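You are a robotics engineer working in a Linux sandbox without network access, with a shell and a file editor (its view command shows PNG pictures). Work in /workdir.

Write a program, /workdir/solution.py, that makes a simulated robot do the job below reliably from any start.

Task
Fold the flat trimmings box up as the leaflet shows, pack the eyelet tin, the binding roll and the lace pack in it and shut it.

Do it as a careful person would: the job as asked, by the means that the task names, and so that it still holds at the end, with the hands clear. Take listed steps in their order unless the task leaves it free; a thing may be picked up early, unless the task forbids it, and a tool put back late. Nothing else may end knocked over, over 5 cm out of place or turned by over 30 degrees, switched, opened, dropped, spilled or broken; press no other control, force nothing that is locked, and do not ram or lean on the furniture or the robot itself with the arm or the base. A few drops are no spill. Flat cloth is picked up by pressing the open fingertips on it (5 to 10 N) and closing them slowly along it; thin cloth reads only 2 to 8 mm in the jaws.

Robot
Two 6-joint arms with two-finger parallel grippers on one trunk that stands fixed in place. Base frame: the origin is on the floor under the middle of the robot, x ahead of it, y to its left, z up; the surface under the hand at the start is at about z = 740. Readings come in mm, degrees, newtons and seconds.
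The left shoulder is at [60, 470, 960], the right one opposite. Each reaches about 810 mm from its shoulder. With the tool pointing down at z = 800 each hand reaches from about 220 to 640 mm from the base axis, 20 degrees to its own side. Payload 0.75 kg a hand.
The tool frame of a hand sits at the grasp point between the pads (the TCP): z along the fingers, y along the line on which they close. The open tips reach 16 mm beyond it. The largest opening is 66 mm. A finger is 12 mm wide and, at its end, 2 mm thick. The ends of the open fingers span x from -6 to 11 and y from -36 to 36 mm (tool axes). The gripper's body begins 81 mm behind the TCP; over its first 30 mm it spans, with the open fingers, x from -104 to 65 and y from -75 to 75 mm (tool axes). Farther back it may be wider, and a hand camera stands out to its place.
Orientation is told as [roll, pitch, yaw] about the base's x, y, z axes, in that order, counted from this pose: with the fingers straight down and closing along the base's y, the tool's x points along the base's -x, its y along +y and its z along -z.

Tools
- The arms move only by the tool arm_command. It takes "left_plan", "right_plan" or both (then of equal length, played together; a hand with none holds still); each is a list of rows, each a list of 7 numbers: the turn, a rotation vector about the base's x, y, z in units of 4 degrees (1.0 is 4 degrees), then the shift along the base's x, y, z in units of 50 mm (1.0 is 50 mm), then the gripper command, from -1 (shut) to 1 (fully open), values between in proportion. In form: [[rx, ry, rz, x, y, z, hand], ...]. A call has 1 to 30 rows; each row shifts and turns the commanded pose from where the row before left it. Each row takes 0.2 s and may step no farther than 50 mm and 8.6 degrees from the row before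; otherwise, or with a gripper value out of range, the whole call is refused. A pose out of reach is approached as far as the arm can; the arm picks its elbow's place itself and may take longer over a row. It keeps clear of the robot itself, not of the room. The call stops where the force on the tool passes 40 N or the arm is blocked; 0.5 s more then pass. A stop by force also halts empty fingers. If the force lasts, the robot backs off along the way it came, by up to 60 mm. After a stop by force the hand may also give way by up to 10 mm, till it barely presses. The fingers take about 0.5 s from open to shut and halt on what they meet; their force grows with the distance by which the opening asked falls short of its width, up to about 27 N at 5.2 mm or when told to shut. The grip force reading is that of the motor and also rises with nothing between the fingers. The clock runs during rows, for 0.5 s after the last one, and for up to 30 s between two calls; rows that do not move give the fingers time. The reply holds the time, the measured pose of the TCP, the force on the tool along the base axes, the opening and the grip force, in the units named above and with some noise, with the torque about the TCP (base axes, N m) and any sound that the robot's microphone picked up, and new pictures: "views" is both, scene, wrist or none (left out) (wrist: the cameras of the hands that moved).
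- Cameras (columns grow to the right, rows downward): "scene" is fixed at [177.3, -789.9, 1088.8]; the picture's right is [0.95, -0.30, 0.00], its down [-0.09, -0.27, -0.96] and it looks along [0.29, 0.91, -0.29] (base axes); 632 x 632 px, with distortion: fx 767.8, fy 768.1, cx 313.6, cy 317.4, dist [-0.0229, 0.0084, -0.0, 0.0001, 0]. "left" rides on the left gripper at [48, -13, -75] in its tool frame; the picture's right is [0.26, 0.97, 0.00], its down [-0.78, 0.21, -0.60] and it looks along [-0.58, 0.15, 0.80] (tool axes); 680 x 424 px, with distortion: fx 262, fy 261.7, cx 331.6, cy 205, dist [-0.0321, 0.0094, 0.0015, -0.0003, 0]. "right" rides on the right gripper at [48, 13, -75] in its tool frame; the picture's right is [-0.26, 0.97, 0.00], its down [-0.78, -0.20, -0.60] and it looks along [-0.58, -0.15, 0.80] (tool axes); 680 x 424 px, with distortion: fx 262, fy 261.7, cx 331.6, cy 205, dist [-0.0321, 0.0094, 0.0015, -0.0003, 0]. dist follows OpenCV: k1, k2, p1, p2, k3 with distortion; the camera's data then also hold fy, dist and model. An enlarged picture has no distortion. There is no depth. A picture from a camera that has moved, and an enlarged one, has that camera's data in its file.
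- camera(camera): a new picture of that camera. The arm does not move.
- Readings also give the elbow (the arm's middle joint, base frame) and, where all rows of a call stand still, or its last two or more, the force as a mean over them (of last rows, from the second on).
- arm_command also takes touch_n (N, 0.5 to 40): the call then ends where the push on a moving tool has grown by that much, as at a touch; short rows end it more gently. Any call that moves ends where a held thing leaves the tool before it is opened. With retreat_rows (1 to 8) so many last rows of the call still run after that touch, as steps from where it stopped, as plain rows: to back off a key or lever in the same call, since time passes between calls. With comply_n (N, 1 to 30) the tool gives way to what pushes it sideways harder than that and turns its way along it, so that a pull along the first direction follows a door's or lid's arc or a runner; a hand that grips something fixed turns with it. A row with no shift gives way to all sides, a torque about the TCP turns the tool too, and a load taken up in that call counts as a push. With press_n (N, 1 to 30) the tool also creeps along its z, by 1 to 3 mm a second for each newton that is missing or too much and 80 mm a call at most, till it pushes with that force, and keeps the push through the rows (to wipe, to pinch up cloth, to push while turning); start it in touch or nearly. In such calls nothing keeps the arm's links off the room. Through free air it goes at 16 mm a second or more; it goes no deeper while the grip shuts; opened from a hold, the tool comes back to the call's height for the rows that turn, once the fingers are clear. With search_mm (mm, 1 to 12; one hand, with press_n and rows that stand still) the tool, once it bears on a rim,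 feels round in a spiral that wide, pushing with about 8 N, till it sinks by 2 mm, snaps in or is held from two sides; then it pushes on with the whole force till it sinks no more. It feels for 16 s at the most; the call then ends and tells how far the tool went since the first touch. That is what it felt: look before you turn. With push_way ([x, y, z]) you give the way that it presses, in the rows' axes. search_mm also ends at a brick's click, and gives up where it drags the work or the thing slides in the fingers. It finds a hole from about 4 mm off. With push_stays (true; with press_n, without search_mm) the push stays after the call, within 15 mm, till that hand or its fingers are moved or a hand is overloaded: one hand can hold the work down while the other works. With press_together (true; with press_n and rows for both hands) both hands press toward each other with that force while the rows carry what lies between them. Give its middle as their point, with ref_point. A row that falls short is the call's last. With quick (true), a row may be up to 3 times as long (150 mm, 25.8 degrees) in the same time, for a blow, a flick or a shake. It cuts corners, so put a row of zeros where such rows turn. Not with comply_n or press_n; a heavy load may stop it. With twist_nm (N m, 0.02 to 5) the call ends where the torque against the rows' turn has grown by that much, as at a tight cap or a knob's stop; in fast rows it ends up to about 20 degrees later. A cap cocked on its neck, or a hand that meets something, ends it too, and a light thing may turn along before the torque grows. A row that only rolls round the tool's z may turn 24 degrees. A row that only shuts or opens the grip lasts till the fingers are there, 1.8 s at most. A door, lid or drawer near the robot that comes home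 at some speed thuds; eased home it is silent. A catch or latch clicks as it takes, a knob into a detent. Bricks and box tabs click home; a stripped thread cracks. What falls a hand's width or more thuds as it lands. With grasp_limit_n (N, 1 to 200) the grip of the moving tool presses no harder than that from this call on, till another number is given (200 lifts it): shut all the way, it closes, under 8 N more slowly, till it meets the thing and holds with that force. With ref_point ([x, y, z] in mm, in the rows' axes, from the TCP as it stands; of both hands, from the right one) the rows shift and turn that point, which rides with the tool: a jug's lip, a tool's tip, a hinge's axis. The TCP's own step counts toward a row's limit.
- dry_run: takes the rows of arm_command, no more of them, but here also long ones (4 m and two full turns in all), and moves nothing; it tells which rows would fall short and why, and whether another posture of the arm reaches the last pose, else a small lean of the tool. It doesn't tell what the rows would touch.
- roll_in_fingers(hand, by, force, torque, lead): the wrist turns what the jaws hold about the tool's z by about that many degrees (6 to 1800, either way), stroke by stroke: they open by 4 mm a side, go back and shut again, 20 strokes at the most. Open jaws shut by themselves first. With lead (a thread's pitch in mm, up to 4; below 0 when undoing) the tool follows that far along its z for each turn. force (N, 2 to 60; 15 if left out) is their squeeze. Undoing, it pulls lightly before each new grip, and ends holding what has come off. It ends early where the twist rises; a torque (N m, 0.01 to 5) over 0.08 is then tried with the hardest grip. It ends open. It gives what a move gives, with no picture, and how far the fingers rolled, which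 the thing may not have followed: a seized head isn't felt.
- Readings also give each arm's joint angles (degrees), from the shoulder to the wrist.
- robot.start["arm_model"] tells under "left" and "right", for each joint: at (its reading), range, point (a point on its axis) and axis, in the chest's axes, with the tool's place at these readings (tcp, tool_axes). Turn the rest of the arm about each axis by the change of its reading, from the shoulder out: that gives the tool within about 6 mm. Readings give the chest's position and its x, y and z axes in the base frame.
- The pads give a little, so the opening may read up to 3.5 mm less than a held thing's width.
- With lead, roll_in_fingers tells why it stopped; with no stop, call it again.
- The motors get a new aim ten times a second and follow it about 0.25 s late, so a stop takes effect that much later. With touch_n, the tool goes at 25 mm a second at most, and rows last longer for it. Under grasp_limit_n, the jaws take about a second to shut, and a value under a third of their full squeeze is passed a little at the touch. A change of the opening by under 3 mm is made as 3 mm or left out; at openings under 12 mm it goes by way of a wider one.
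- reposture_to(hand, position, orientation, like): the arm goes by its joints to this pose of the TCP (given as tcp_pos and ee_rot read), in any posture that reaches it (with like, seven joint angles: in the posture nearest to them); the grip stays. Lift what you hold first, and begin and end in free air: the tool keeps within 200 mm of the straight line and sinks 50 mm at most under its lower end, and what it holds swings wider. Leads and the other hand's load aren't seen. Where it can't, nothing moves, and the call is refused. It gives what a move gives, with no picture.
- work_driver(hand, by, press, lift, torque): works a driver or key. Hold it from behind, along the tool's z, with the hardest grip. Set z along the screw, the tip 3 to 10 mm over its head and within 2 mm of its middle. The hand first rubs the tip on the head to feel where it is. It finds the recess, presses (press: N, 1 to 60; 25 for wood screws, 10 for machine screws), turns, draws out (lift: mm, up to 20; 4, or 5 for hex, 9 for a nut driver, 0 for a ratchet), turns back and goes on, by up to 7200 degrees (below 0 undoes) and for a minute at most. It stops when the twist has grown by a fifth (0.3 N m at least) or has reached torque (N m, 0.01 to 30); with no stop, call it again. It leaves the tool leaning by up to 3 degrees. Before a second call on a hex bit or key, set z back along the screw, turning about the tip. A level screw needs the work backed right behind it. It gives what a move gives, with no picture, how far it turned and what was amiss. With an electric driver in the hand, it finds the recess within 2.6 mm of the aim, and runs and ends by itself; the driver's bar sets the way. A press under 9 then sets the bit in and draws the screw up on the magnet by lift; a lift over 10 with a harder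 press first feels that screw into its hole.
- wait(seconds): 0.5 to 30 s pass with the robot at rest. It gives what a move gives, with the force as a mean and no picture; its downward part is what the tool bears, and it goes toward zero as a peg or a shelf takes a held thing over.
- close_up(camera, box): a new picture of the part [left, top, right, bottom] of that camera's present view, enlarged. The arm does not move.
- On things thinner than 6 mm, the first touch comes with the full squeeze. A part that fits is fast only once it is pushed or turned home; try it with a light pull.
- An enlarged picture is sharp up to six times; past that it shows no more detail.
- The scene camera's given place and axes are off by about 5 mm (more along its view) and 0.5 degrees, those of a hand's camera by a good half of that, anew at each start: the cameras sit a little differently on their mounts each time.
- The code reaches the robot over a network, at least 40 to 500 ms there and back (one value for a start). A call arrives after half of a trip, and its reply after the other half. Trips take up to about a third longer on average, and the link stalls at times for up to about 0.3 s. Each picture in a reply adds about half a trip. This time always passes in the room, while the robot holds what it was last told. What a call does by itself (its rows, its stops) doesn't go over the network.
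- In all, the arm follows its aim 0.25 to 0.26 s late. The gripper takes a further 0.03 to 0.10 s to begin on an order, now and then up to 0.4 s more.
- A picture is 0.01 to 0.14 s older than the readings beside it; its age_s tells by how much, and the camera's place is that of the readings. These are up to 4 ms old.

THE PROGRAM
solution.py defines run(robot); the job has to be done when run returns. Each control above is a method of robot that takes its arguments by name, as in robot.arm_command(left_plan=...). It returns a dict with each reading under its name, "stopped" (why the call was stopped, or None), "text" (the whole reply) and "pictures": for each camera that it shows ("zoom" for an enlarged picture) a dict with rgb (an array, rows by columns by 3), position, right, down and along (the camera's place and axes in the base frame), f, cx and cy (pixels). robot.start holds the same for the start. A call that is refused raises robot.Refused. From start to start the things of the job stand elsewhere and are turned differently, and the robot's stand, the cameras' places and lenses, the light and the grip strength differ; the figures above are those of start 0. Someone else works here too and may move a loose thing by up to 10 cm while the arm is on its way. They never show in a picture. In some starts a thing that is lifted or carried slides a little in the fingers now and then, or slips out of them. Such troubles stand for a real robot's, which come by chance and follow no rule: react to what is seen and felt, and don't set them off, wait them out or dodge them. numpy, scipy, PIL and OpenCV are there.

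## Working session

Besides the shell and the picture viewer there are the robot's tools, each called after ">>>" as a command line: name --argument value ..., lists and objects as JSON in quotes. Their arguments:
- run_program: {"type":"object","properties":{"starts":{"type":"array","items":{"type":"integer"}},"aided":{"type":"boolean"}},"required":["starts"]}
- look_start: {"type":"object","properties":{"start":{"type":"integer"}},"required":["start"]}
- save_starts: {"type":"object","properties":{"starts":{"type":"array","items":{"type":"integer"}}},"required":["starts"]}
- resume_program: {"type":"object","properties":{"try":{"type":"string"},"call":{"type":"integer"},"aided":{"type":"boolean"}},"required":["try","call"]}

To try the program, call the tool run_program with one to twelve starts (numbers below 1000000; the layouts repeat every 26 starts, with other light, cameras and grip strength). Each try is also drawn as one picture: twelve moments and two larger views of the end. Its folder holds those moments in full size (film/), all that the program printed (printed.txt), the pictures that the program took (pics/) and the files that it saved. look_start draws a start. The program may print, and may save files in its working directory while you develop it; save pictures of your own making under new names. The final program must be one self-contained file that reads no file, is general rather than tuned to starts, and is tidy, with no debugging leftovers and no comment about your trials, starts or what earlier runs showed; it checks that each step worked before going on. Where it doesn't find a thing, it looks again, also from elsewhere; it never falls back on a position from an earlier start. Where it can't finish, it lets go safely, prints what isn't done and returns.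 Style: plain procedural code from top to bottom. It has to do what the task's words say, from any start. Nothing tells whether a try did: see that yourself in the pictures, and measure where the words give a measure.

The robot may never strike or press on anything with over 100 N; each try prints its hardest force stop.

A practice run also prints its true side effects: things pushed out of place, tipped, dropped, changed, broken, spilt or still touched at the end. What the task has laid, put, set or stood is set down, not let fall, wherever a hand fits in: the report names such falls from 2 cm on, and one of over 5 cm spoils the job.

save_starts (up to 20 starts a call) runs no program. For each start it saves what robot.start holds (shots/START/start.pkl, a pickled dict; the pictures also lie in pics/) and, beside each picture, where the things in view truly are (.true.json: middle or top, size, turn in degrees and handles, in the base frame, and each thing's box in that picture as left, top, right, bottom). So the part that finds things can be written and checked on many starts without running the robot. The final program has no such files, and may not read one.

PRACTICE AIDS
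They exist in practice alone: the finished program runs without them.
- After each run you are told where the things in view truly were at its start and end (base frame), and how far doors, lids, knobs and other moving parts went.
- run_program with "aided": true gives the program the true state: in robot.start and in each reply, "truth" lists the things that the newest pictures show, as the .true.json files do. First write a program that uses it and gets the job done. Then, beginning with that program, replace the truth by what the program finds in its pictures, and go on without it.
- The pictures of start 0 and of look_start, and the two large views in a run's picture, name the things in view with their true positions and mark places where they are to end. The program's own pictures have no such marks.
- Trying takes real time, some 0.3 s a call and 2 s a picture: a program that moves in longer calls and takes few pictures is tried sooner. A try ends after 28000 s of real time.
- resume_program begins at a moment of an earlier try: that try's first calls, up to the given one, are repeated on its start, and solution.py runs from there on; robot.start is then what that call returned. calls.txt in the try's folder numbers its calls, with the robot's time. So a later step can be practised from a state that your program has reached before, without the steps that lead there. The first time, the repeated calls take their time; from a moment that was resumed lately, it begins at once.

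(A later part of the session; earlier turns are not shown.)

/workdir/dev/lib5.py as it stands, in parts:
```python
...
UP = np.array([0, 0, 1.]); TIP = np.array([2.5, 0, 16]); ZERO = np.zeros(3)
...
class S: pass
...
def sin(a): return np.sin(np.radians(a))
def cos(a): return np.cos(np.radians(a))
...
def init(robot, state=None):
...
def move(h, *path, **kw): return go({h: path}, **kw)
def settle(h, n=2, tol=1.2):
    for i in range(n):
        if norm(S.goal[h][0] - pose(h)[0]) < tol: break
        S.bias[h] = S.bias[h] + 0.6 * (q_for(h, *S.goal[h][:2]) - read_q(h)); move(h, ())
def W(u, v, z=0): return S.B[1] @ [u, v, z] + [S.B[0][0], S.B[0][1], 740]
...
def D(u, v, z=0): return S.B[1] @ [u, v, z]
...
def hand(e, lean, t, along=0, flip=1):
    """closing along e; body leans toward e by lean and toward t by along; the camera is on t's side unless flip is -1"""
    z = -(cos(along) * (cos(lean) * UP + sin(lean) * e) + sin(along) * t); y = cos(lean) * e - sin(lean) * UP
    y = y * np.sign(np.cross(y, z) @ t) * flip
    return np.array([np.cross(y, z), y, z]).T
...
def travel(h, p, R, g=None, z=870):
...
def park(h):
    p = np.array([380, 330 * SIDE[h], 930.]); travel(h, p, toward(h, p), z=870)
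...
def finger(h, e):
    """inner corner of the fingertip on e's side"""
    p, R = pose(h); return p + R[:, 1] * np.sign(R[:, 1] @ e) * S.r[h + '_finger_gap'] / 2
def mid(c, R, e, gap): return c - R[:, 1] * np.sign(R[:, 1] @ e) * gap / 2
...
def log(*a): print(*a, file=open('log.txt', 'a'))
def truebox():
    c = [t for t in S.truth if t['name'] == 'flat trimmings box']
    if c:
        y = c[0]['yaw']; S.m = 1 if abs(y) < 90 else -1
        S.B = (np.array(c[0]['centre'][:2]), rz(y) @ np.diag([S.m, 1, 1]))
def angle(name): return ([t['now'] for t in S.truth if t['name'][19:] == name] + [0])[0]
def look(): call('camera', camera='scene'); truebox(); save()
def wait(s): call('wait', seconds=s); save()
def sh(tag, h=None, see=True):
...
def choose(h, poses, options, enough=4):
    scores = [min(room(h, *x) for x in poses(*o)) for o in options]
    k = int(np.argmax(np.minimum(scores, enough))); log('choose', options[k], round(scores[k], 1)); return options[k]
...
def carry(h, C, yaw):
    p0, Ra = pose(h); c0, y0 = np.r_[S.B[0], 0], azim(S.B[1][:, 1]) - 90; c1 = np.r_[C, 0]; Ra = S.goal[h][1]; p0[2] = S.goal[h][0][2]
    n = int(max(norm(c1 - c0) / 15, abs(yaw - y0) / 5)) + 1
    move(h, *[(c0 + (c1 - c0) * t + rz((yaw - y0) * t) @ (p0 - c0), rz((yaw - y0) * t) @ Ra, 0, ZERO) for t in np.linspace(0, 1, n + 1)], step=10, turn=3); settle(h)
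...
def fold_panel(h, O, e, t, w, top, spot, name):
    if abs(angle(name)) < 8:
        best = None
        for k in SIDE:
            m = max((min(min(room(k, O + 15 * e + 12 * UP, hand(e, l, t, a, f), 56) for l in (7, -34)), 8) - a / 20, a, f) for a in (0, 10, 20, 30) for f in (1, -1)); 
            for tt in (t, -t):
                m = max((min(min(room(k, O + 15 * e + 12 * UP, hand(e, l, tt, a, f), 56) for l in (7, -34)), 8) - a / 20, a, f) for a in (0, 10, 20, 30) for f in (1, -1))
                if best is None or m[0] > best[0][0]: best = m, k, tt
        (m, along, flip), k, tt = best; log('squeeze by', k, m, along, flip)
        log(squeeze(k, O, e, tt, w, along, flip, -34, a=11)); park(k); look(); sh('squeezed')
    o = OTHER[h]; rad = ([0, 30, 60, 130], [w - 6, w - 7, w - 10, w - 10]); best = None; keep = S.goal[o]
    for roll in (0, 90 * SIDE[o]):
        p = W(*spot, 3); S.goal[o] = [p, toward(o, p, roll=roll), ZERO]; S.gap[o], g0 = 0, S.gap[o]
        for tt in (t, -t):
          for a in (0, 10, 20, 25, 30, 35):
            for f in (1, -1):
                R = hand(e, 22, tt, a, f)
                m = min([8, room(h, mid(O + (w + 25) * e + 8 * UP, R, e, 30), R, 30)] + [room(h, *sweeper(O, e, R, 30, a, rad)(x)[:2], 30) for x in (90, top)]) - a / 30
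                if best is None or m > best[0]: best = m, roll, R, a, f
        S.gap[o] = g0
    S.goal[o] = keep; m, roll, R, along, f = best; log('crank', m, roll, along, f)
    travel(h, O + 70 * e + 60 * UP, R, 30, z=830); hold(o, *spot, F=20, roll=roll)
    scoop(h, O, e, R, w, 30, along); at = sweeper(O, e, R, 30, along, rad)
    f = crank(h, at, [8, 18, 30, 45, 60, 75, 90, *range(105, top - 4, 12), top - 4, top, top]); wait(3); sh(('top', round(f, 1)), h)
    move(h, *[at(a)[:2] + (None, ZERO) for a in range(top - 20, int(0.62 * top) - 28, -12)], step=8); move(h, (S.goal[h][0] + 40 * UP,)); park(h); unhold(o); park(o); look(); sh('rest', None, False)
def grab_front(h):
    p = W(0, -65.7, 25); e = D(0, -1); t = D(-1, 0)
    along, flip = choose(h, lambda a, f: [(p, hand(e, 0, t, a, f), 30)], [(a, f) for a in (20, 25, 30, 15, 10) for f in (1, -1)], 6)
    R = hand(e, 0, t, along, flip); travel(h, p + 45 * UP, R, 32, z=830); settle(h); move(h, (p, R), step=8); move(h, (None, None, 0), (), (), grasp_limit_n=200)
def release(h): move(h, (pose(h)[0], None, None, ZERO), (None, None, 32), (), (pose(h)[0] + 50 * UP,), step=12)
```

>>> resume_program --try "072_start15" --call 430 --aided true

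```text
start 15: the program ran to its end; ended at 843 s after 90 calls; force stops 0; side effects: none; picture: runs/073_start15/film.png
truly, at the start (base frame, mm): flat trimmings box middle [474.0, -16.0, 741.0], turned -10.0 degrees; eyelet tin middle [379.0, 342.0, 748.0], turned -113.0 degrees; flat trimmings box inside top [475.0, -15.0, 743.0], turned -10.0 degrees; binding roll middle [629.0, 287.0, 748.0], turned 77.0 degrees; lace pack middle [426.0, -299.0, 748.0], turned 54.0 degrees; flat trimmings box lid flap middle [517.0, 238.0, 741.0], turned to 0.0 degrees (shut 90.0, open 0.0); flat trimmings box left lid wing middle [402.0, 177.0, 741.0], turned to 0.0 degrees (shut 90.0, open 0.0); flat trimmings box left front ear middle [348.0, -89.0, 741.0], turned to -0.0 degrees (shut 90.0, open 0.0); flat trimmings box lid middle [504.0, 158.0, 741.0], turned to 0.0 degrees (shut 90.0, open 0.0); flat trimmings box left side middle [363.0, 2.0, 741.0], turned to 0.0 degrees (shut 90.0, open 0.0); flat trimmings box front wall middle [459.0, -106.0, 741.0], turned to -0.0 degrees (shut 90.0, open 0.0); flat trimmings box wall top middle [455.0, -130.0, 741.0], turned to -0.0 degrees (shut 90.0, open 0.0); flat trimmings box inner wall middle [451.0, -154.0, 741.0], turned to 0.0 degrees (shut 90.0, open 0.0); flat trimmings box left back ear middle [378.0, 91.0, 741.0], turned to 0.0 degrees (shut 90.0, open 0.0); flat trimmings box back wall middle [489.0, 73.0, 741.0], turned to -0.0 degrees (shut 90.0, open 0.0); flat trimmings box right lid wing middle [606.0, 143.0, 741.0], turned to 0.0 degrees (shut 90.0, open 0.0)
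truly, at the end (base frame, mm): flat trimmings box middle [531.0, -83.0, 742.0], turned 30.0 degrees; eyelet tin middle [379.0, 342.0, 748.0], turned -113.0 degrees; flat trimmings box inside top [530.0, -81.0, 743.0], turned 30.0 degrees; binding roll middle [629.0, 287.0, 748.0], turned 77.0 degrees; lace pack middle [426.0, -299.0, 748.0], turned 54.0 degrees; flat trimmings box lid flap middle [403.0, 141.0, 742.0], turned to 0.3 degrees (shut 90.0, open 0.0); flat trimmings box left side middle [451.0, -128.0, 763.0], turned to 90.3 degrees (shut 90.0, open 0.0); flat trimmings box wall top middle [564.0, -140.0, 785.0], turned to 87.5 degrees (shut 90.0, open 0.0); flat trimmings box front wall middle [565.0, -143.0, 763.0], turned to 89.3 degrees (shut 90.0, open 0.0); flat trimmings box inner wall middle [562.0, -137.0, 764.0], turned to 91.5 degrees (shut 90.0, open 0.0); flat trimmings box right lid wing middle [532.0, 124.0, 742.0], turned to 0.2 degrees (shut 90.0, open 0.0); flat trimmings box left back ear middle [439.0, -57.0, 763.0], turned to 84.4 degrees (shut 90.0, open 0.0); flat trimmings box lid middle [444.0, 71.0, 741.0], turned to 0.0 degrees (shut 90.0, open 0.0); flat trimmings box left lid wing middle [368.0, 31.0, 757.0], turned to 96.0 degrees (shut 90.0, open 0.0); flat trimmings box back wall middle [486.0, -4.0, 742.0], turned to -0.0 degrees (shut 90.0, open 0.0); flat trimmings box right back ear middle [555.0, 11.0, 763.0], turned to 80.6 degrees (shut 90.0, open 0.0)
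truly, parts that move: flat trimmings box lid flap turns from 90 (shut) to 0 (open) degrees: 0 at the start, 0 to 0.3 on the way, 0.3 at the end; flat trimmings box left lid wing turns from 90 (shut) to 0 (open) degrees: 0 at the start, 0 to 163.4 on the way, 96 at the end; flat trimmings box left front ear turns from 90 (shut) to 0 (open) degrees: -0 at the start, -0 to -0 on the way, -0 at the end; flat trimmings box lid turns from 90 (shut) to 0 (open) degrees: 0 at the start, -0.2 to 0.3 on the way, 0 at the end; flat trimmings box left side turns from 90 (shut) to 0 (open) degrees: 0 at the start, 0 to 90.3 on the way, 90.3 at the end; flat trimmings box front wall turns from 90 (shut) to 0 (open) degrees: -0 at the start, -0 to 89.9 on the way, 89.3 at the end; flat trimmings box wall top turns from 90 (shut) to 0 (open) degrees: -0 at the start, -0 to 88.6 on the way, 87.5 at the end; flat trimmings box inner wall turns from 90 (shut) to 0 (open) degrees: 0 at the start, 0 to 108.8 on the way, 91.5 at the end
```

```bash
cd /workdir; cat $(ls -d runs/* | tail -1)/log.txt | sed 's/array//g;s/np.float64//g;s/rfe=.* rs=[0-9]* //;s/lfe=.* lbe=[0-9]* //' | cut -c1-220
```

```text
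435 top r [  0.4 -66.7  45.8]  err [ 0.4 -1.  -0.2] g 0.0 15.3 fw=89 wt=88 iw=92 [403  -9 741  33   0]
437 rest fw=89 wt=88 iw=91 [403  -9 741  33   0]
choose (20, 1) 19.2
453 moved fw=89 wt=88 iw=92 [531 -83 742  30   0]
squeeze by left 7.5 10 1
level 1.9889531880125664 740.553769697293 742.8767595436808
460 pressed l [-77.1 181.4   2.9] [-130.6  182.3    0.5] err [-0.2  0.4 -0.3] g 53.5 0.8 fw=89 wt=88 iw=92 [531 -83 742  30   0]
461 closed l [-77.1 181.4   2.9] [-122.3  182.2    0.7] err [ 2.5  0.4 -0.2] g 45.3 12.2 fw=89 wt=88 iw=92 [531 -83 742  30   0]
462 shut l [-77.3 181.5   2.9] [-122.5  182.3    0.7] err [ 2.3  0.5 -0.2] g 45.3 7.9 fw=89 wt=88 iw=92 [531 -83 742  30   0]
463 leaned l [-76.9 181.5   3.1] [-121.7  182.3    6.9] err [ 0.5  0.4 -0.1] g 44.9 6.7 fw=89 wt=88 iw=92 [531 -83 742  30   0]
464 leaned l [-77.2 181.5   3.1] [-121.   182.4   11. ] err [ 0.3  0.4 -0.3] g 44.5 6.8 fw=89 wt=88 iw=92 [531 -83 742  30   0]
465 leaned l [-77.  181.5   3.1] [-119.1  182.4   15.3] err [ 0.6  0.4 -0.2] g 43.8 6.5 fw=89 wt=88 iw=92 [531 -83 742  30   0]
466 leaned l [-77.  181.8   3.4] [-117.1  182.7   19.3] err [ 0.7  0.7 -0. ] g 43.1 7.2 fw=89 wt=88 iw=92 [531 -83 742  30   0]
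467 leaned l [-76.8 181.9   3.3] [-114.3  182.8   22.7] err [ 1.   0.8 -0.2] g 42.2 7.3 fw=89 wt=88 iw=92 [531 -83 742  30   0]
468 leaned l [-76.6 182.2   3.7] [-111.3  183.1   26. ] err [ 1.2  1.2 -0. ] g 41.2 7.3 fw=89 wt=88 iw=92 [531 -83 742  30   0]
41.2
472 squeezed fw=89 wt=88 iw=92 llw=19 [531 -82 742  30   0]
crank 6.833333333333333 0 35 1
478 glide r [-139.1  180.3    6.4] [-109.7  180.2   18.2] err [-0.6  1.2 -1.1] g 31.7 0.0 fw=89 wt=88 iw=92 llw=19 [531 -82 742  30   0]
479 glide r [-135.   179.8    7.3] [-105.6  180.    19.1] err [-0.5  0.8  0.5] g 31.7 0.1 fw=89 wt=88 iw=92 llw=19 [531 -82 742  30   0]
480 glide r [-130.7  177.4    5.9] [-101.4  177.3   17.9] err [-0.2 -1.8 -0.2] g 31.7 0.1 fw=89 wt=88 iw=92 llw=19 [531 -82 742  30   0]
481 glide r [-124.2  179.     5.5] [-94.8 179.   17.5] err [ 0.3 -0.1 -0.5] g 31.7 0.2 fw=89 wt=88 iw=92 llw=19 [531 -82 742  30   0]
482 glide r [-118.   179.6    6.1] [-90.8 179.5  16.5] err [-0.6  0.4 -0.8] g 29.1 0.8 fw=89 wt=88 iw=92 llw=19 [531 -82 742  30   0]
484 (8, (1.6)) r [-117.2  180.7    6. ] [-89.9 180.7  16.8] err [-1.6  0.7 -1.7] g 29.4 0.8 fw=89 wt=88 iw=92 llw=20 [531 -83 742  30   0]
486 (18, (2.4)) r [-115.4  180.6   10.9] [-88.3 180.4  21.6] err [-1.1  0.5 -1.6] g 29.1 1.1 fw=89 wt=88 iw=92 llw=28 [531 -83 742  30   0]
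488 (30, (2.8)) r [-112.   180.3   16.6] [-84.1 180.4  27.5] err [ 0.2  0.3 -0.9] g 29.9 2.3 fw=89 wt=88 iw=92 llw=38 [531 -83 742  30   0]
490 (45, (3.1)) r [-107.1  180.6   21.8] [-79.  180.4  32.9] err [-0.1  0.5 -0. ] g 30.2 2.6 fw=89 wt=88 iw=92 llw=51 [531 -83 742  30   0]
492 (60, (2.6)) r [-98.5 180.6  27.8] [-70.7 180.3  38.9] err [2.3 0.5 3.5] g 29.9 2.1 fw=89 wt=88 iw=92 llw=68 [531 -83 742  30   0]
494 (75, (2.8)) r [-95.3 181.   28.4] [-67.3 180.7  39.5] err [-0.3  0.8  2. ] g 30.1 2.3 fw=89 wt=88 iw=92 llw=74 [531 -83 742  30   0]
496 (90, (2.8)) r [-87.4 181.1  29.1] [-59.8 180.8  40.2] err [1.  1.  2.4] g 29.8 1.7 fw=89 wt=88 iw=92 llw=92 [531 -83 742  30   0]
498 (105, (3.0)) r [-81.1 181.2  28.4] [-53.6 181.   39.4] err [0.6 1.1 1.2] g 29.6 1.8 fw=89 wt=88 iw=92 llw=106 [531 -83 742  30   0]
500 (117, (3.0)) r [-75.7 181.3  26.8] [-48.3 181.   37.7] err [1.  1.2 0.5] g 29.5 1.6 fw=89 wt=88 iw=92 llw=119 [531 -83 742  30   0]
502 (129, (3.0)) r [-71.5 181.4  24. ] [-44.3 181.4  34.8] err [ 0.4  1.4 -0.3] g 29.3 1.4 fw=89 wt=88 iw=92 llw=131 [531 -83 742  30   0]
504 (141, (2.3)) r [-67.1 181.4  20.1] [-39.7 181.3  30.9] err [ 1.   1.4 -1.2] g 29.4 1.1 fw=89 wt=88 iw=92 llw=144 [531 -83 742  30   0]
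506 (153, (2.2)) r [-64.9 181.5  16.6] [-37.8 181.4  27.3] err [-0.1  1.5 -0.9] g 29.1 1.3 fw=89 wt=88 iw=92 llw=153 [531 -83 742  30   0]
508 (159, (2.1)) r [-63.7 181.5  14.8] [-36.8 181.3  25.5] err [-0.2  1.4 -0.5] g 29.0 0.6 fw=89 wt=88 iw=92 llw=159 [531 -83 742  30   0]
510 (163, (1.8)) r [-63.  181.4  12.9] [-35.9 181.3  23.6] err [-0.1  1.3 -0.9] g 29.1 0.3 fw=89 wt=88 iw=92 llw=163 [531 -83 742  30   0]
512 (163, (1.4)) r [-63.  181.4  12.7] [-36.  181.2  23.4] err [-0.1  1.3 -1.1] g 29.1 0.0 fw=89 wt=88 iw=92 llw=163 [531 -83 742  30   0]
514 ('top', (1.4)) r [-63.3 181.4  13.3] [-36.2 181.2  24. ] err [-0.3  1.3 -0.5] g 29.1 0.3 fw=89 wt=88 iw=92 llw=162 [531 -83 742  30   0]
520 rest fw=89 wt=88 iw=92 llw=96 [531 -83 742  30   0]
```

```bash
cd /workdir/dev; cat > e49.py <<'E'
def run(robot):
    init(robot,'/workdir/runs/073_start15/state520.pkl'); truebox(); S.verbose=0
    fold_panel('left',W(87,195),D(1,0),D(0,1),35.2,160,(-15,150),'right lid wing')
    fold_panel('left',W(20,240.2),D(0,1),D(-1,0),34.6,115,(0,155),'lid flap')
    grab_front('right'); carry('right',(420,-25),30); release('right'); park('right'); look(); sh('moved')
E
cat lib5.py e49.py > ../solution.py
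```

```text
(no output)
```

>>> resume_program --try "073_start15" --call 520 --aided true

```text
start 15: the program ran to its end; ended at 1051 s after 114 calls; force stops 0; side effects: none; picture: runs/074_start15/film.png
truly, at the start (base frame, mm): flat trimmings box middle [474.0, -16.0, 741.0], turned -10.0 degrees; eyelet tin middle [379.0, 342.0, 748.0], turned -113.0 degrees; flat trimmings box inside top [475.0, -15.0, 743.0], turned -10.0 degrees; binding roll middle [629.0, 287.0, 748.0], turned 77.0 degrees; lace pack middle [426.0, -299.0, 748.0], turned 54.0 degrees; flat trimmings box lid flap middle [517.0, 238.0, 741.0], turned to 0.0 degrees (shut 90.0, open 0.0); flat trimmings box left lid wing middle [402.0, 177.0, 741.0], turned to 0.0 degrees (shut 90.0, open 0.0); flat trimmings box left front ear middle [348.0, -89.0, 741.0], turned to -0.0 degrees (shut 90.0, open 0.0); flat trimmings box lid middle [504.0, 158.0, 741.0], turned to 0.0 degrees (shut 90.0, open 0.0); flat trimmings box left side middle [363.0, 2.0, 741.0], turned to 0.0 degrees (shut 90.0, open 0.0); flat trimmings box front wall middle [459.0, -106.0, 741.0], turned to -0.0 degrees (shut 90.0, open 0.0); flat trimmings box wall top middle [455.0, -130.0, 741.0], turned to -0.0 degrees (shut 90.0, open 0.0); flat trimmings box inner wall middle [451.0, -154.0, 741.0], turned to 0.0 degrees (shut 90.0, open 0.0); flat trimmings box left back ear middle [378.0, 91.0, 741.0], turned to 0.0 degrees (shut 90.0, open 0.0); flat trimmings box back wall middle [489.0, 73.0, 741.0], turned to -0.0 degrees (shut 90.0, open 0.0); flat trimmings box right lid wing middle [606.0, 143.0, 741.0], turned to 0.0 degrees (shut 90.0, open 0.0)
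truly, at the end (base frame, mm): flat trimmings box middle [424.0, -24.0, 742.0], turned 31.0 degrees; eyelet tin middle [379.0, 342.0, 748.0], turned -113.0 degrees; flat trimmings box inside top [423.0, -23.0, 743.0], turned 31.0 degrees; binding roll middle [629.0, 287.0, 748.0], turned 77.0 degrees; lace pack middle [426.0, -299.0, 748.0], turned 54.0 degrees; flat trimmings box right lid wing middle [421.0, 182.0, 743.0], turned to 6.0 degrees (shut 90.0, open 0.0); flat trimmings box lid flap middle [293.0, 197.0, 742.0], turned to 0.1 degrees (shut 90.0, open 0.0); flat trimmings box lid middle [334.0, 128.0, 741.0], turned to 0.1 degrees (shut 90.0, open 0.0); flat trimmings box wall top middle [457.0, -81.0, 785.0], turned to 87.0 degrees (shut 90.0, open 0.0); flat trimmings box front wall middle [459.0, -84.0, 763.0], turned to 89.3 degrees (shut 90.0, open 0.0); flat trimmings box inner wall middle [455.0, -78.0, 764.0], turned to 92.0 degrees (shut 90.0, open 0.0); flat trimmings box left side middle [345.0, -71.0, 763.0], turned to 90.2 degrees (shut 90.0, open 0.0); flat trimmings box right back ear middle [446.0, 70.0, 763.0], turned to 80.6 degrees (shut 90.0, open 0.0); flat trimmings box left lid wing middle [259.0, 86.0, 757.0], turned to 95.9 degrees (shut 90.0, open 0.0); flat trimmings box back wall middle [377.0, 54.0, 742.0], turned to -0.1 degrees (shut 90.0, open 0.0); flat trimmings box right side middle [502.0, 22.0, 763.0], turned to 90.2 degrees (shut 90.0, open 0.0)
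truly, parts that move: flat trimmings box lid flap turns from 90 (shut) to 0 (open) degrees: 0 at the start, -0.1 to 14 on the way, 0.1 at the end; flat trimmings box left lid wing turns from 90 (shut) to 0 (open) degrees: 0 at the start, 0 to 163.4 on the way, 95.9 at the end; flat trimmings box left front ear turns from 90 (shut) to 0 (open) degrees: -0 at the start, -0 to -0 on the way, -0 at the end; flat trimmings box lid turns from 90 (shut) to 0 (open) degrees: 0 at the start, -0.2 to 0.3 on the way, 0.1 at the end; flat trimmings box left side turns from 90 (shut) to 0 (open) degrees: 0 at the start, 0 to 90.3 on the way, 90.2 at the end; flat trimmings box front wall turns from 90 (shut) to 0 (open) degrees: -0 at the start, -0 to 89.5 on the way, 89.3 at the end; flat trimmings box wall top turns from 90 (shut) to 0 (open) degrees: -0 at the start, -0 to 88.4 on the way, 87 at the end; flat trimmings box inner wall turns from 90 (shut) to 0 (open) degrees: 0 at the start, 0 to 98.8 on the way, 92 at the end
```

```bash
cd /workdir; cat $(ls -d runs/* | tail -1)/log.txt | sed 's/array//g;s/np.float64//g;s/rfe=.* rs=[0-9]* //;s/lfe=.* lbe=[0-9]* //;s/fw=.* iw=[0-9]* //' | grep -v leaned | cut -c1-220
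```

```text
squeeze by left 7.5 10 1
level 2.742431673587869 739.8359268287892 742.6856428045764
527 pressed l [128.3 196.6  -0.1] [ 75.1 195.9   2.3] err [ 0.2  0.3 -0.3] g 53.2 0.0 llw=96 [531 -83 742  30   0]
528 closed l [122.  196.4  -0.3] [ 78.  196.    2.2] err [-0.1  0.2 -0.6] g 44.1 8.6 llw=96 [531 -83 742  30   0]
529 shut l [122.  196.3  -0.3] [ 78.  196.1   2.2] err [-0.1  0.2 -0.6] g 44.0 9.4 llw=96 [531 -83 742  30   0]
0.0
539 squeezed llw=96 [534 -77 742  29   0]
crank 7.166666666666667 0 25 1
566 ('top', (0.0)) l [ 54.3 193.   12.8] [ 26.5 192.4  24.1] err [-1.  -0.2 -1. ] g 30.0 0.0 llw=96 [534 -78 742  29   0]
572 rest llw=96 [534 -78 742  29   0]
squeeze by left 1.5776298282025607 30 -1
level 1.131142258183778 742.6194914670785 744.1416922851977
579 pressed l [ 18.5 231.    4.3] [ 16.8 284.7   2.3] err [-0.6  0.8 -0.3] g 53.8 1.4 llw=96 [534 -78 742  29   0]
580 closed l [ 17.7 233.5   4.5] [ 16.5 275.9   2.4] err [-1.2 -0.9 -0.1] g 42.4 8.2 llw=96 [534 -78 742  29   0]
581 shut l [ 17.6 233.7   4.4] [ 16.5 275.9   2.3] err [-1.2 -0.9 -0.2] g 42.2 7.6 llw=96 [534 -78 742  29   0]
0.0
591 squeezed llw=96 [520 -62 742  29   0]
crank 7.666666666666667 -90 10 1
615 ('top', (0.0)) l [ 25.6 185.   36.4] [ 25.2 212.7  25. ] err [ 0.7 -2.8  0.3] g 30.0 0.1 llw=96 [519 -68 742  28   0]
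622 rest llw=96 [519 -68 742  28   0]
choose (20, 1) 15.8
634 moved llw=96 [424 -24 742  31   0]
```

```bash
cd /workdir; cat runs/074_start15/log.txt | sed 's/array//g;s/np.float64//g;s/rfe=.* rs=[0-9]* //;s/lfe=.* lbe=[0-9]* //;s/fw=.* iw=[0-9]* //' | grep leaned | cut -c1-220
```

```text
530 leaned l [121.4 196.3   6.8] [ 78.  196.    2.8] err [-0.2  0.1  0.4] g 43.6 8.0 llw=96 [531 -83 742  30   0]
531 leaned l [120.4 196.7  11.2] [ 78.  196.2   3.1] err [-0.3  0.4  0.7] g 43.2 6.9 llw=96 [531 -83 742  30   0]
532 leaned l [ 97.8 196.7   8.4] [ 80.1 196.7   3.2] err [-9.9  0.6 -2.7] g 18.4 0.0 llw=96 [531 -83 742  30   0]
533 leaned l [ 84.5 197.6   3.3]  err [-13.5   1.5  -7.2] g 0.0 15.8 llw=96 [531 -83 742  30   0]
534 leaned l [ 84.6 197.7   3. ]  err [-12.2   1.6  -9.3] g 0.0 15.7 llw=96 [531 -83 742  30   0]
535 leaned l [ 84.4 197.6   3. ]  err [-11.1   1.5 -10.9] g 0.0 15.7 llw=96 [531 -83 742  30   0]
582 leaned l [ 17.7 233.7   4.2] [ 16.5 275.4   7.8] err [-0.5 -0.2 -0.5] g 41.9 7.1 llw=96 [534 -78 742  29   0]
583 leaned l [ 17.3 233.7   4.2] [ 15.9 274.8  11.4] err [-1.  -0.1 -0.7] g 41.8 7.1 llw=96 [534 -78 742  29   0]
584 leaned l [ 15.9 239.8   4.8] [ 15.6 261.6  10.8] err [-1.9 -3.  -2.7] g 22.7 1.0 llw=96 [534 -78 742  29   0]
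585 leaned l [ 12.7 252.6   4.4]  err [-4.9 -0.3 -8.1] g 0.0 4.4 llw=96 [534 -78 742  29   0]
586 leaned l [ 12.6 252.7   4.3]  err [-5.   0.8 -9.9] g 0.0 4.5 llw=96 [534 -78 742  29   0]
587 leaned l [ 12.8 252.9   4.2]  err [ -4.9   2.3 -11.6] g 0.0 4.3 llw=96 [534 -78 742  29   0]
```

```bash
cd /workdir/dev; cat > e50.py <<'E'
def run(robot):
    init(robot,'/workdir/runs/074_start15/state529.pkl'); truebox(); S.verbose=0
    h='left'; e=D(1,0); t=D(0,1); along=10; flip=1; w=35.2
    def about(c, lean, g, shut=None):
        R = hand(e, lean, t, along, flip); return mid(c, R, -e, g), R, shut
    g = S.r[h + '_finger_gap']; c = finger(h, -e); a = g - w; log(abs(S.goal[h][1]-hand(e,2.7,t,along,flip)).max())
    move(h, *[about(c, l, a * cos(l) + np.sqrt(w * w - (a * sin(l)) ** 2)) for l in np.linspace(0,-30,6)[1:]], turn=6.1)
    for i in range(8): sh('leaned',h); wait(1)
E
cat lib5.py e50.py > ../solution.py
```

```text
(no output)
```

>>> resume_program --try "074_start15" --call 529 --aided true

```text
start 15: the program ran to its end; ended at 884 s after 17 calls; force stops 0; side effects: trim box lid is still touched; picture: runs/075_start15/film.png
truly, at the start (base frame, mm): flat trimmings box middle [474.0, -16.0, 741.0], turned -10.0 degrees; eyelet tin middle [379.0, 342.0, 748.0], turned -113.0 degrees; flat trimmings box inside top [475.0, -15.0, 743.0], turned -10.0 degrees; binding roll middle [629.0, 287.0, 748.0], turned 77.0 degrees; lace pack middle [426.0, -299.0, 748.0], turned 54.0 degrees; flat trimmings box lid flap middle [517.0, 238.0, 741.0], turned to 0.0 degrees (shut 90.0, open 0.0); flat trimmings box left lid wing middle [402.0, 177.0, 741.0], turned to 0.0 degrees (shut 90.0, open 0.0); flat trimmings box left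 front ear middle [348.0, -89.0, 741.0], turned to -0.0 degrees (shut 90.0, open 0.0); flat trimmings box lid middle [504.0, 158.0, 741.0], turned to 0.0 degrees (shut 90.0, open 0.0); flat trimmings box left side middle [363.0, 2.0, 741.0], turned to 0.0 degrees (shut 90.0, open 0.0); flat trimmings box front wall middle [459.0, -106.0, 741.0], turned to -0.0 degrees (shut 90.0, open 0.0); flat trimmings box wall top middle [455.0, -130.0, 741.0], turned to -0.0 degrees (shut 90.0, open 0.0); flat trimmings box inner wall middle [451.0, -154.0, 741.0], turned to 0.0 degrees (shut 90.0, open 0.0); flat trimmings box left back ear middle [378.0, 91.0, 741.0], turned to 0.0 degrees (shut 90.0, open 0.0); flat trimmings box back wall middle [489.0, 73.0, 741.0], turned to -0.0 degrees (shut 90.0, open 0.0); flat trimmings box right lid wing middle [606.0, 143.0, 741.0], turned to 0.0 degrees (shut 90.0, open 0.0)
truly, at the end (base frame, mm): flat trimmings box middle [534.0, -78.0, 742.0], turned 30.0 degrees; eyelet tin middle [379.0, 342.0, 748.0], turned -113.0 degrees; flat trimmings box inside top [533.0, -76.0, 743.0], turned 30.0 degrees; binding roll middle [629.0, 287.0, 748.0], turned 77.0 degrees; lace pack middle [426.0, -299.0, 748.0], turned 54.0 degrees; flat trimmings box right lid wing middle [535.0, 129.0, 742.0], turned to 3.3 degrees (shut 90.0, open 0.0); flat trimmings box lid middle [447.0, 75.0, 741.0], turned to 0.0 degrees (shut 90.0, open 0.0); flat trimmings box lid flap middle [407.0, 146.0, 742.0], turned to 0.4 degrees (shut 90.0, open 0.0); flat trimmings box right back ear middle [558.0, 16.0, 763.0], turned to 80.6 degrees (shut 90.0, open 0.0); flat trimmings box back wall middle [489.0, 1.0, 742.0], turned to -0.1 degrees (shut 90.0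, open 0.0); flat trimmings box left lid wing middle [371.0, 36.0, 758.0], turned to 96.0 degrees (shut 90.0, open 0.0); flat trimmings box left back ear middle [442.0, -52.0, 763.0], turned to 84.3 degrees (shut 90.0, open 0.0); flat trimmings box right side middle [613.0, -33.0, 763.0], turned to 90.2 degrees (shut 90.0, open 0.0); flat trimmings box left side middle [454.0, -123.0, 763.0], turned to 90.2 degrees (shut 90.0, open 0.0); flat trimmings box right front ear middle [622.0, -104.0, 763.0], turned to 89.5 degrees (shut 90.0, open 0.0); flat trimmings box inner wall middle [565.0, -132.0, 764.0], turned to 91.6 degrees (shut 90.0, open 0.0)
truly, parts that move: flat trimmings box lid flap turns from 90 (shut) to 0 (open) degrees: 0 at the start, 0 to 0.4 on the way, 0.4 at the end; flat trimmings box left lid wing turns from 90 (shut) to 0 (open) degrees: 0 at the start, 0 to 96 on the way, 96 at the end; flat trimmings box left front ear turns from 90 (shut) to 0 (open) degrees: -0 at the start, -0 to -0 on the way, -0 at the end; flat trimmings box lid turns from 90 (shut) to 0 (open) degrees: 0 at the start, 0 to 0.1 on the way, 0 at the end; flat trimmings box left side turns from 90 (shut) to 0 (open) degrees: 0 at the start, 0 to 90.3 on the way, 90.2 at the end; flat trimmings box front wall turns from 90 (shut) to 0 (open) degrees: -0 at the start, -0 to -0 on the way, -0 at the end; flat trimmings box wall top turns from 90 (shut) to 0 (open) degrees: -0 at the start, -0 to 87.5 on the way, 87.5 at the end; flat trimmings box inner wall turns from 90 (shut) to 0 (open) degrees: 0 at the start, 0 to 91.6 on the way, 91.6 at the end
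```

```bash
cd /workdir; cat > dev/lg.sh <<'E'
cd /workdir; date; cat $(ls -d runs/* | tail -1)/log.txt | sed 's/array//g;s/np.float64//g;s/[lr]fe=[-0-9]* //g;s/[lr]be=[-0-9]* //g;s/[lr]s=[-0-9]* //g;s/fw=[-0-9]* //;s/wt=[-0-9]* //;s/iw=[-0-9]* //' | cut -c1-220
E
bash dev/lg.sh
```

```text
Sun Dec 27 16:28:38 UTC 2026
0.01049994653403049
531 leaned l [ 76.7 193.9   3.3]  err [-14.6   0.6  -9.7] g 0.0 0.7 rlw=3 llw=96 [534 -78 742  30   0]
533 leaned l [ 76.6 193.8   3.1]  err [-14.8   0.6  -9.9] g 0.0 0.4 rlw=3 llw=96 [534 -78 742  30   0]
535 leaned l [ 76.6 193.9   3.2]  err [-14.7   0.6  -9.8] g 0.0 0.0 rlw=3 llw=96 [534 -78 742  30   0]
537 leaned l [ 76.6 193.9   3.2]  err [-14.7   0.6  -9.8] g 0.0 0.2 rlw=3 llw=96 [534 -78 742  30   0]
539 leaned l [ 76.6 193.9   3.2]  err [-14.7   0.6  -9.8] g 0.0 0.0 rlw=3 llw=96 [534 -78 742  30   0]
541 leaned l [ 76.6 193.9   3.2]  err [-14.7   0.6  -9.8] g 0.0 0.0 rlw=3 llw=96 [534 -78 742  30   0]
543 leaned l [ 76.6 193.9   3.2]  err [-14.7   0.6  -9.8] g 0.0 0.0 rlw=3 llw=96 [534 -78 742  30   0]
545 leaned l [ 76.7 194.    3.2]  err [-14.7   0.7  -9.8] g 0.0 0.0 rlw=3 llw=96 [534 -78 742  30   0]
```

```bash
cd /workdir/dev; cat > e50.py <<'E'
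def run(robot):
    init(robot,'/workdir/runs/074_start15/state528.pkl'); truebox(); S.verbose=0
    h='left'; e=D(1,0); t=D(0,1); along=10; flip=1; w=35.2
    def about(c, lean, g, shut=None):
        R = hand(e, lean, t, along, flip); return mid(c, R, -e, g), R, shut
    move(h, (None, None, 0), (), (), grasp_limit_n=13); sh('shut',h)
    g = S.r[h + '_finger_gap']; c = finger(h, -e); a = g - w
    for l in np.linspace(0,-36,7)[1:]:
        move(h, about(c, l, a * cos(l) + np.sqrt(w * w - (a * sin(l)) ** 2)), turn=6.1); sh('leaned',h)
    for i in range(3): wait(2); sh('leaned',h)
E
cat lib5.py e50.py > ../solution.py
```

```text
(no output)
```

>>> resume_program --try "074_start15" --call 528 --aided true

```text
start 15: the program ran to its end; ended at 883 s after 20 calls; force stops 0; side effects: trim box lid is still touched; trim box right dust is still touched; picture: runs/076_start15/film.png
truly, at the start (base frame, mm): flat trimmings box middle [474.0, -16.0, 741.0], turned -10.0 degrees; eyelet tin middle [379.0, 342.0, 748.0], turned -113.0 degrees; flat trimmings box inside top [475.0, -15.0, 743.0], turned -10.0 degrees; binding roll middle [629.0, 287.0, 748.0], turned 77.0 degrees; lace pack middle [426.0, -299.0, 748.0], turned 54.0 degrees; flat trimmings box lid flap middle [517.0, 238.0, 741.0], turned to 0.0 degrees (shut 90.0, open 0.0); flat trimmings box left lid wing middle [402.0, 177.0, 741.0], turned to 0.0 degrees (shut 90.0, open 0.0); flat trimmings box left front ear middle [348.0, -89.0, 741.0], turned to -0.0 degrees (shut 90.0, open 0.0); flat trimmings box lid middle [504.0, 158.0, 741.0], turned to 0.0 degrees (shut 90.0, open 0.0); flat trimmings box left side middle [363.0, 2.0, 741.0], turned to 0.0 degrees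 (shut 90.0, open 0.0); flat trimmings box front wall middle [459.0, -106.0, 741.0], turned to -0.0 degrees (shut 90.0, open 0.0); flat trimmings box wall top middle [455.0, -130.0, 741.0], turned to -0.0 degrees (shut 90.0, open 0.0); flat trimmings box inner wall middle [451.0, -154.0, 741.0], turned to 0.0 degrees (shut 90.0, open 0.0); flat trimmings box left back ear middle [378.0, 91.0, 741.0], turned to 0.0 degrees (shut 90.0, open 0.0); flat trimmings box back wall middle [489.0, 73.0, 741.0], turned to -0.0 degrees (shut 90.0, open 0.0); flat trimmings box right lid wing middle [606.0, 143.0, 741.0], turned to 0.0 degrees (shut 90.0, open 0.0)
truly, at the end (base frame, mm): flat trimmings box middle [531.0, -79.0, 742.0], turned 31.0 degrees; eyelet tin middle [379.0, 342.0, 748.0], turned -113.0 degrees; flat trimmings box inside top [530.0, -78.0, 743.0], turned 31.0 degrees; binding roll middle [629.0, 287.0, 748.0], turned 77.0 degrees; lace pack middle [426.0, -299.0, 748.0], turned 54.0 degrees; flat trimmings box right lid wing middle [525.0, 125.0, 752.0], turned to 39.4 degrees (shut 90.0, open 0.0); flat trimmings box lid middle [441.0, 72.0, 741.0], turned to 0.0 degrees (shut 90.0, open 0.0); flat trimmings box lid flap middle [400.0, 142.0, 741.0], turned to 0.4 degrees (shut 90.0, open 0.0); flat trimmings box right back ear middle [553.0, 15.0, 763.0], turned to 80.6 degrees (shut 90.0, open 0.0); flat trimmings box back wall middle [485.0, -1.0, 742.0], turned to -0.1 degrees (shut 90.0, open 0.0); flat trimmings box left lid wing middle [366.0, 31.0, 758.0], turned to 96.0 degrees (shut 90.0, open 0.0); flat trimmings box right side middle [610.0, -33.0, 763.0], turned to 90.2 degrees (shut 90.0, open 0.0); flat trimmings box left back ear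 middle [439.0, -55.0, 763.0], turned to 84.3 degrees (shut 90.0, open 0.0); flat trimmings box right front ear middle [620.0, -103.0, 763.0], turned to 89.5 degrees (shut 90.0, open 0.0); flat trimmings box left side middle [453.0, -126.0, 763.0], turned to 90.2 degrees (shut 90.0, open 0.0); flat trimmings box inner wall middle [563.0, -133.0, 764.0], turned to 91.6 degrees (shut 90.0, open 0.0)
truly, parts that move: flat trimmings box lid flap turns from 90 (shut) to 0 (open) degrees: 0 at the start, 0 to 0.4 on the way, 0.4 at the end; flat trimmings box left lid wing turns from 90 (shut) to 0 (open) degrees: 0 at the start, 0 to 96 on the way, 96 at the end; flat trimmings box left front ear turns from 90 (shut) to 0 (open) degrees: -0 at the start, -0 to -0 on the way, -0 at the end; flat trimmings box lid turns from 90 (shut) to 0 (open) degrees: 0 at the start, 0 to 0 on the way, 0 at the end; flat trimmings box left side turns from 90 (shut) to 0 (open) degrees: 0 at the start, 0 to 90.3 on the way, 90.2 at the end; flat trimmings box front wall turns from 90 (shut) to 0 (open) degrees: -0 at the start, -0 to -0 on the way, -0 at the end; flat trimmings box wall top turns from 90 (shut) to 0 (open) degrees: -0 at the start, -0 to 87.5 on the way, 87.5 at the end; flat trimmings box inner wall turns from 90 (shut) to 0 (open) degrees: 0 at the start, 0 to 91.6 on the way, 91.6 at the end
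```

```bash
bash /workdir/dev/lg.sh
```

```text
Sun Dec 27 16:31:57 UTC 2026
530 shut l [121.6 195.5  -0. ] [ 78.  195.3   2.4] err [ 0.2  0.3 -0.3] g 43.7 11.1 llw=96 [531 -82 742  30   0]
532 leaned l [121.  195.4   7. ] [ 77.9 195.1   2.7] err [-0.2 -0.   0.1] g 43.3 10.6 rlw=12 llw=96 [531 -82 742  30   0]
534 leaned l [119.4 195.   11.4] [ 77.4 194.5   2.9] err [-0.3  0.3  0.2] g 42.8 11.5 rlw=19 llw=96 [531 -81 742  30   0]
536 leaned l [119.2 194.5  13.4] [ 88.  194.6   3.4] err [ 3.2  3.6 -0.7] g 32.8 11.4 rlw=22 llw=96 [531 -79 742  31   0]
538 leaned l [117.9 194.5  16.3] [ 88.  194.6   3.5] err [ 3.6  3.6 -1.2] g 32.5 10.6 rlw=27 llw=96 [531 -79 742  31   0]
540 leaned l [116.2 194.6  19.5] [ 88.1 194.6   3.6] err [ 4.   3.7 -1.5] g 32.3 11.8 rlw=34 llw=96 [531 -79 742  31   0]
542 leaned l [114.1 194.3  22.2] [ 87.9 194.2   3.6] err [ 4.3  3.3 -1.8] g 32.2 11.6 rlw=39 llw=96 [531 -79 742  31   0]
544 leaned l [114.  194.3  22.3] [ 88.  194.2   3.6] err [ 4.3  3.3 -1.7] g 32.1 11.6 rlw=39 llw=96 [531 -79 742  31   0]
546 leaned l [113.9 194.3  22.3] [ 87.9 194.3   3.6] err [ 4.2  3.3 -1.7] g 32.1 11.9 rlw=39 llw=96 [531 -79 742  31   0]
548 leaned l [113.9 194.3  22.3] [ 87.9 194.3   3.6] err [ 4.2  3.3 -1.7] g 32.1 11.9 rlw=39 llw=96 [531 -79 742  31   0]
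```

```bash
cd /workdir/dev; sed -i 's/log(squeeze(k, O, e, tt, w, along, flip, -34, a=11))/log(squeeze(k, O, e, tt, w, along, flip, -36, N=26, limit=12, a=7))/' lib5.py; cat lib5.py e49.py > ../solution.py
```

```text
(no output)
```

>>> resume_program --try "073_start15" --call 520 --aided true

```text
start 15: the program ran to its end; ended at 1055 s after 115 calls; force stops 1, the hardest at 40 N; side effects: none; picture: runs/077_start15/film.png
truly, at the start (base frame, mm): flat trimmings box middle [474.0, -16.0, 741.0], turned -10.0 degrees; eyelet tin middle [379.0, 342.0, 748.0], turned -113.0 degrees; flat trimmings box inside top [475.0, -15.0, 743.0], turned -10.0 degrees; binding roll middle [629.0, 287.0, 748.0], turned 77.0 degrees; lace pack middle [426.0, -299.0, 748.0], turned 54.0 degrees; flat trimmings box lid flap middle [517.0, 238.0, 741.0], turned to 0.0 degrees (shut 90.0, open 0.0); flat trimmings box left lid wing middle [402.0, 177.0, 741.0], turned to 0.0 degrees (shut 90.0, open 0.0); flat trimmings box left front ear middle [348.0, -89.0, 741.0], turned to -0.0 degrees (shut 90.0, open 0.0); flat trimmings box lid middle [504.0, 158.0, 741.0], turned to 0.0 degrees (shut 90.0, open 0.0); flat trimmings box left side middle [363.0, 2.0, 741.0], turned to 0.0 degrees (shut 90.0, open 0.0); flat trimmings box front wall middle [459.0, -106.0, 741.0], turned to -0.0 degrees (shut 90.0, open 0.0); flat trimmings box wall top middle [455.0, -130.0, 741.0], turned to -0.0 degrees (shut 90.0, open 0.0); flat trimmings box inner wall middle [451.0, -154.0, 741.0], turned to 0.0 degrees (shut 90.0, open 0.0); flat trimmings box left back ear middle [378.0, 91.0, 741.0], turned to 0.0 degrees (shut 90.0, open 0.0); flat trimmings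 box back wall middle [489.0, 73.0, 741.0], turned to -0.0 degrees (shut 90.0, open 0.0); flat trimmings box right lid wing middle [606.0, 143.0, 741.0], turned to 0.0 degrees (shut 90.0, open 0.0)
truly, at the end (base frame, mm): flat trimmings box middle [421.0, -26.0, 742.0], turned 30.0 degrees; eyelet tin middle [379.0, 342.0, 748.0], turned -113.0 degrees; flat trimmings box inside top [420.0, -24.0, 743.0], turned 30.0 degrees; binding roll middle [629.0, 287.0, 748.0], turned 77.0 degrees; lace pack middle [426.0, -299.0, 748.0], turned 54.0 degrees; flat trimmings box right lid wing middle [406.0, 172.0, 758.0], turned to 94.0 degrees (shut 90.0, open 0.0); flat trimmings box lid flap middle [297.0, 188.0, 757.0], turned to 64.4 degrees (shut 90.0, open 0.0); flat trimmings box lid middle [333.0, 127.0, 742.0], turned to 0.1 degrees (shut 90.0, open 0.0); flat trimmings box wall top middle [454.0, -83.0, 785.0], turned to 87.0 degrees (shut 90.0, open 0.0); flat trimmings box front wall middle [456.0, -86.0, 763.0], turned to 89.3 degrees (shut 90.0, open 0.0); flat trimmings box inner wall middle [452.0, -80.0, 764.0], turned to 92.0 degrees (shut 90.0, open 0.0); flat trimmings box left side middle [342.0, -72.0, 763.0], turned to 90.2 degrees (shut 90.0, open 0.0); flat trimmings box right back ear middle [445.0, 68.0, 763.0], turned to 80.6 degrees (shut 90.0, open 0.0); flat trimmings box left lid wing middle [258.0, 86.0, 758.0], turned to 95.9 degrees (shut 90.0, open 0.0); flat trimmings box back wall middle [376.0, 53.0, 741.0], turned to -0.0 degrees (shut 90.0, open 0.0); flat trimmings box right front ear middle [510.0, -51.0, 763.0], turned to 89.5 degrees (shut 90.0, open 0.0)
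truly, parts that move: flat trimmings box lid flap turns from 90 (shut) to 0 (open) degrees: 0 at the start, 0 to 114 on the way, 64.4 at the end; flat trimmings box left lid wing turns from 90 (shut) to 0 (open) degrees: 0 at the start, 0 to 96 on the way, 95.9 at the end; flat trimmings box left front ear turns from 90 (shut) to 0 (open) degrees: -0 at the start, -0 to -0 on the way, -0 at the end; flat trimmings box lid turns from 90 (shut) to 0 (open) degrees: 0 at the start, -0.1 to 0.1 on the way, 0.1 at the end; flat trimmings box left side turns from 90 (shut) to 0 (open) degrees: 0 at the start, 0 to 90.3 on the way, 90.2 at the end; flat trimmings box front wall turns from 90 (shut) to 0 (open) degrees: -0 at the start, -0 to 89.3 on the way, 89.3 at the end; flat trimmings box wall top turns from 90 (shut) to 0 (open) degrees: -0 at the start, -0 to 87.9 on the way, 87 at the end; flat trimmings box inner wall turns from 90 (shut) to 0 (open) degrees: 0 at the start, 0 to 92.7 on the way, 92 at the end
```

```bash
bash /workdir/dev/lg.sh
```

```text
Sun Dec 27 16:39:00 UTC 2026
squeeze by left 7.5 10 1
level 2.4174238697484114 740.0798905860132 742.4584190543189
527 pressed l [128.6 198.9   0.1] [ 79.5 198.    2. ] err [-0.1  1.1 -0.4] g 49.1 0.0 llw=96 [531 -83 742  30   0]
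528 closed l [121.2 198.6  -0.1] [ 79.4 197.9   2.1] err [-2.4  0.9 -0.5] g 41.9 13.1 llw=96 [531 -83 742  30   0]
529 shut l [121.2 198.5  -0.3] [ 79.5 197.9   2. ] err [-2.4  0.9 -0.6] g 41.8 13.8 llw=96 [531 -83 742  30   0]
530 leaned l [120.6 198.3   6.6] [ 79.4 197.7   2.6] err [-0.2  0.1  0.4] g 41.4 12.6 llw=96 [531 -83 742  30   0]
531 leaned l [119.4 198.6  10.9] [ 79.3 197.9   2.8] err [-0.5  0.3  0.5] g 41.0 11.3 llw=96 [531 -83 742  30   0]
532 leaned l [117.8 198.9  15.2] [ 79.2 198.2   3.2] err [-0.7  0.6  0.8] g 40.5 10.5 llw=96 [531 -83 742  30   0]
533 leaned l [115.8 200.6  17.7] [ 83.7 200.3   3.7] err [1.5 2.5 0.4] g 35.0 9.1 llw=96 [531 -83 742  30   0]
534 leaned l [114.1 201.6  19.6] [ 85.7 201.3   3.7] err [ 2.8  3.5 -0.5] g 32.6 11.5 llw=96 [531 -83 742  30   0]
535 leaned l [112.1 201.6  22.3] [ 85.5 201.2   3.6] err [ 3.   3.4 -0.9] g 32.5 10.8 llw=96 [531 -83 742  30   0]
32.5
539 squeezed rlw=14 llw=96 [530 -80 742  31   0]
crank 7.166666666666667 0 25 1
566 ('top', (1.9)) l [ 62.7 189.6  14. ] [ 34.9 190.4  25.2] err [-4.4 -1.9  0.1] g 30.0 0.0 rlw=159 llw=96 [530 -81 742  31   0]
572 rest rlw=94 llw=96 [530 -80 742  31   0]
squeeze by left 1.0610733220099746 30 -1
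level 1.1323978257925358 742.5993560718786 744.1919524323679
578 pressed l [ 19.5 235.    4. ] [ 17.4 283.9   2.1] err [-1.   0.3 -0.6] g 49.0 1.1 rlw=94 llw=96 [530 -80 742  31   0]
579 closed l [ 19.  237.1   4.4] [ 17.6 275.5   2.4] err [-1.1 -1.4 -0.3] g 38.5 8.1 rlw=94 llw=96 [530 -80 742  31   0]
580 shut l [ 19.1 237.3   4.3] [ 17.7 275.5   2.3] err [-1.1 -1.3 -0.3] g 38.2 11.0 rlw=94 llw=96 [530 -80 742  31   0]
581 leaned l [ 18.7 237.2   3.9] [ 17.3 275.    7.2] err [-1.1 -0.2 -0.7] g 38.0 11.0 rlw=94 llw=96 [530 -80 742  31   0]
582 leaned l [ 18.8 237.3   4. ] [ 17.3 274.3  10.8] err [-1.1 -0.2 -0.8] g 37.6 11.3 rlw=94 llw=96 [530 -80 742  31   0]
583 leaned l [ 18.6 237.2   4.3] [ 17.1 272.9  14.8] err [-1.3 -0.4 -0.6] g 37.3 11.3 rlw=94 llw=96 [530 -80 742  31   0]
584 leaned l [ 18.5 237.2   4.3] [ 17.1 271.4  18.2] err [-1.3 -0.3 -0.7] g 37.0 10.5 rlw=94 llw=96 [530 -80 742  31   0]
585 leaned l [ 18.3 237.3   4.3] [ 16.8 269.3  21.5] err [-1.6 -0.4 -0.8] g 36.4 11.5 rlw=94 llw=96 [530 -80 742  31   0]
586 leaned l [ 18.2 238.2   4.5] [ 17.  267.2  24.4] err [-1.5  0.2 -0.8] g 35.2 10.4 rlw=94 llw=96 [530 -80 742  31   0]
STOP stopped in row 2 (left hand): the force on the tool passed its limit at 40 N (the readings are from after the stop); the commanded pose is now the measured one
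35.2
592 squeezed rlw=94 lf=17 llw=96 [529 -80 742  31   0]
crank 7.666666666666667 -90 10 1
618 ('top', (0.3)) l [ 19.5 203.6  36.3] [ 18.9 231.1  25.2] err [ 0.2 -0.9  0.4] g 29.7 0.2 rlw=94 lf=112 llw=96 [528 -82 742  30   0]
625 rest rlw=94 lf=64 llw=96 [528 -82 742  31   0]
choose (20, 1) 15.4
635 moved rlw=94 lf=64 llw=96 [421 -26 742  30   0]
```

```bash
cd /workdir/dev; cat >> lib5.py <<'E'
def press_front(F=20):
    h = 'right'; p = W(0, -65, 46 + 2.5); R = hand(D(0, -1), 40, D(-1, 0), 20, 1)
    travel(h, p + 15 * UP, R, 0, z=820); settle(h); move(h, (p,), (None, None, None, -F * UP), step=5)
def lidpoint(b, l, r, out=0):
    d = lambda a: cos(a) * D(0, 1) + sin(a) * UP
    return W(0, 69, 1.45) + 43.1 * d(b) + r * d(b + l) + out * d(b + l - 90)
E
cat > e51.py <<'E'
def run(robot):
    init(robot,'/workdir/runs/077_start15/state635.pkl'); truebox(); S.verbose=0
    h='left'; e=D(0,1); t=D(1,0); d=lambda a: cos(a)*e+sin(a)*UP
    press_front()
    def at(b,lean,f=1):
        l=min(b,10); return lidpoint(b,l,128.1)+14*d(90-lean),hand(e,lean,t,0,f)
    f,=choose(h,lambda f:[at(0,15,f),at(50,-25,f)],[(1,),(-1,)])
    p,R=at(0,15,f); travel(h,p-45*R[:,2],R,34,z=830); move(h,(p,R),step=8); move(h,(None,None,0),(),()); sh('pinched',h)
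    move(h,*[at(b,15-b*0.8,f) for b in (5,10,20,30,40,50)],step=12); sh('lifted',h)
    move(h,*[at(b,15-b*0.8,f) for b in (40,30,22)],step=12); move(h,(None,None,34),(),(S.goal[h][0]-45*S.goal[h][1][:,2],),step=12); sh('let',h)
    b0=angle('back wall'); l0=angle('lid')
    def at(b,f=1):
        l=min(l0+(b-b0)*0.5,10); return lidpoint(b,l,128.1,1.5)-18*d(max(67,b+l))+2*e*(b+l<67),hand(e,45,t,0,f)
    f,=choose(h,lambda f:[at(b0,f),at(90,f)],[(1,),(-1,)])
    p,R=at(b0,f); travel(h,p+25*e,R,0,z=830); move(h,(p,R),step=8); sh('behind',h)
    for b in (35,50,70,85,92):
        move(h,at(b,f),step=10); sh(b,h)
    move(h,*[at(b,f) for b in (80,65,50)],(at(50,f)[0]+30*e,),step=12); sh('rest',h)
E
cat lib5.py e51.py > ../solution.py
```

```text
(no output)
```

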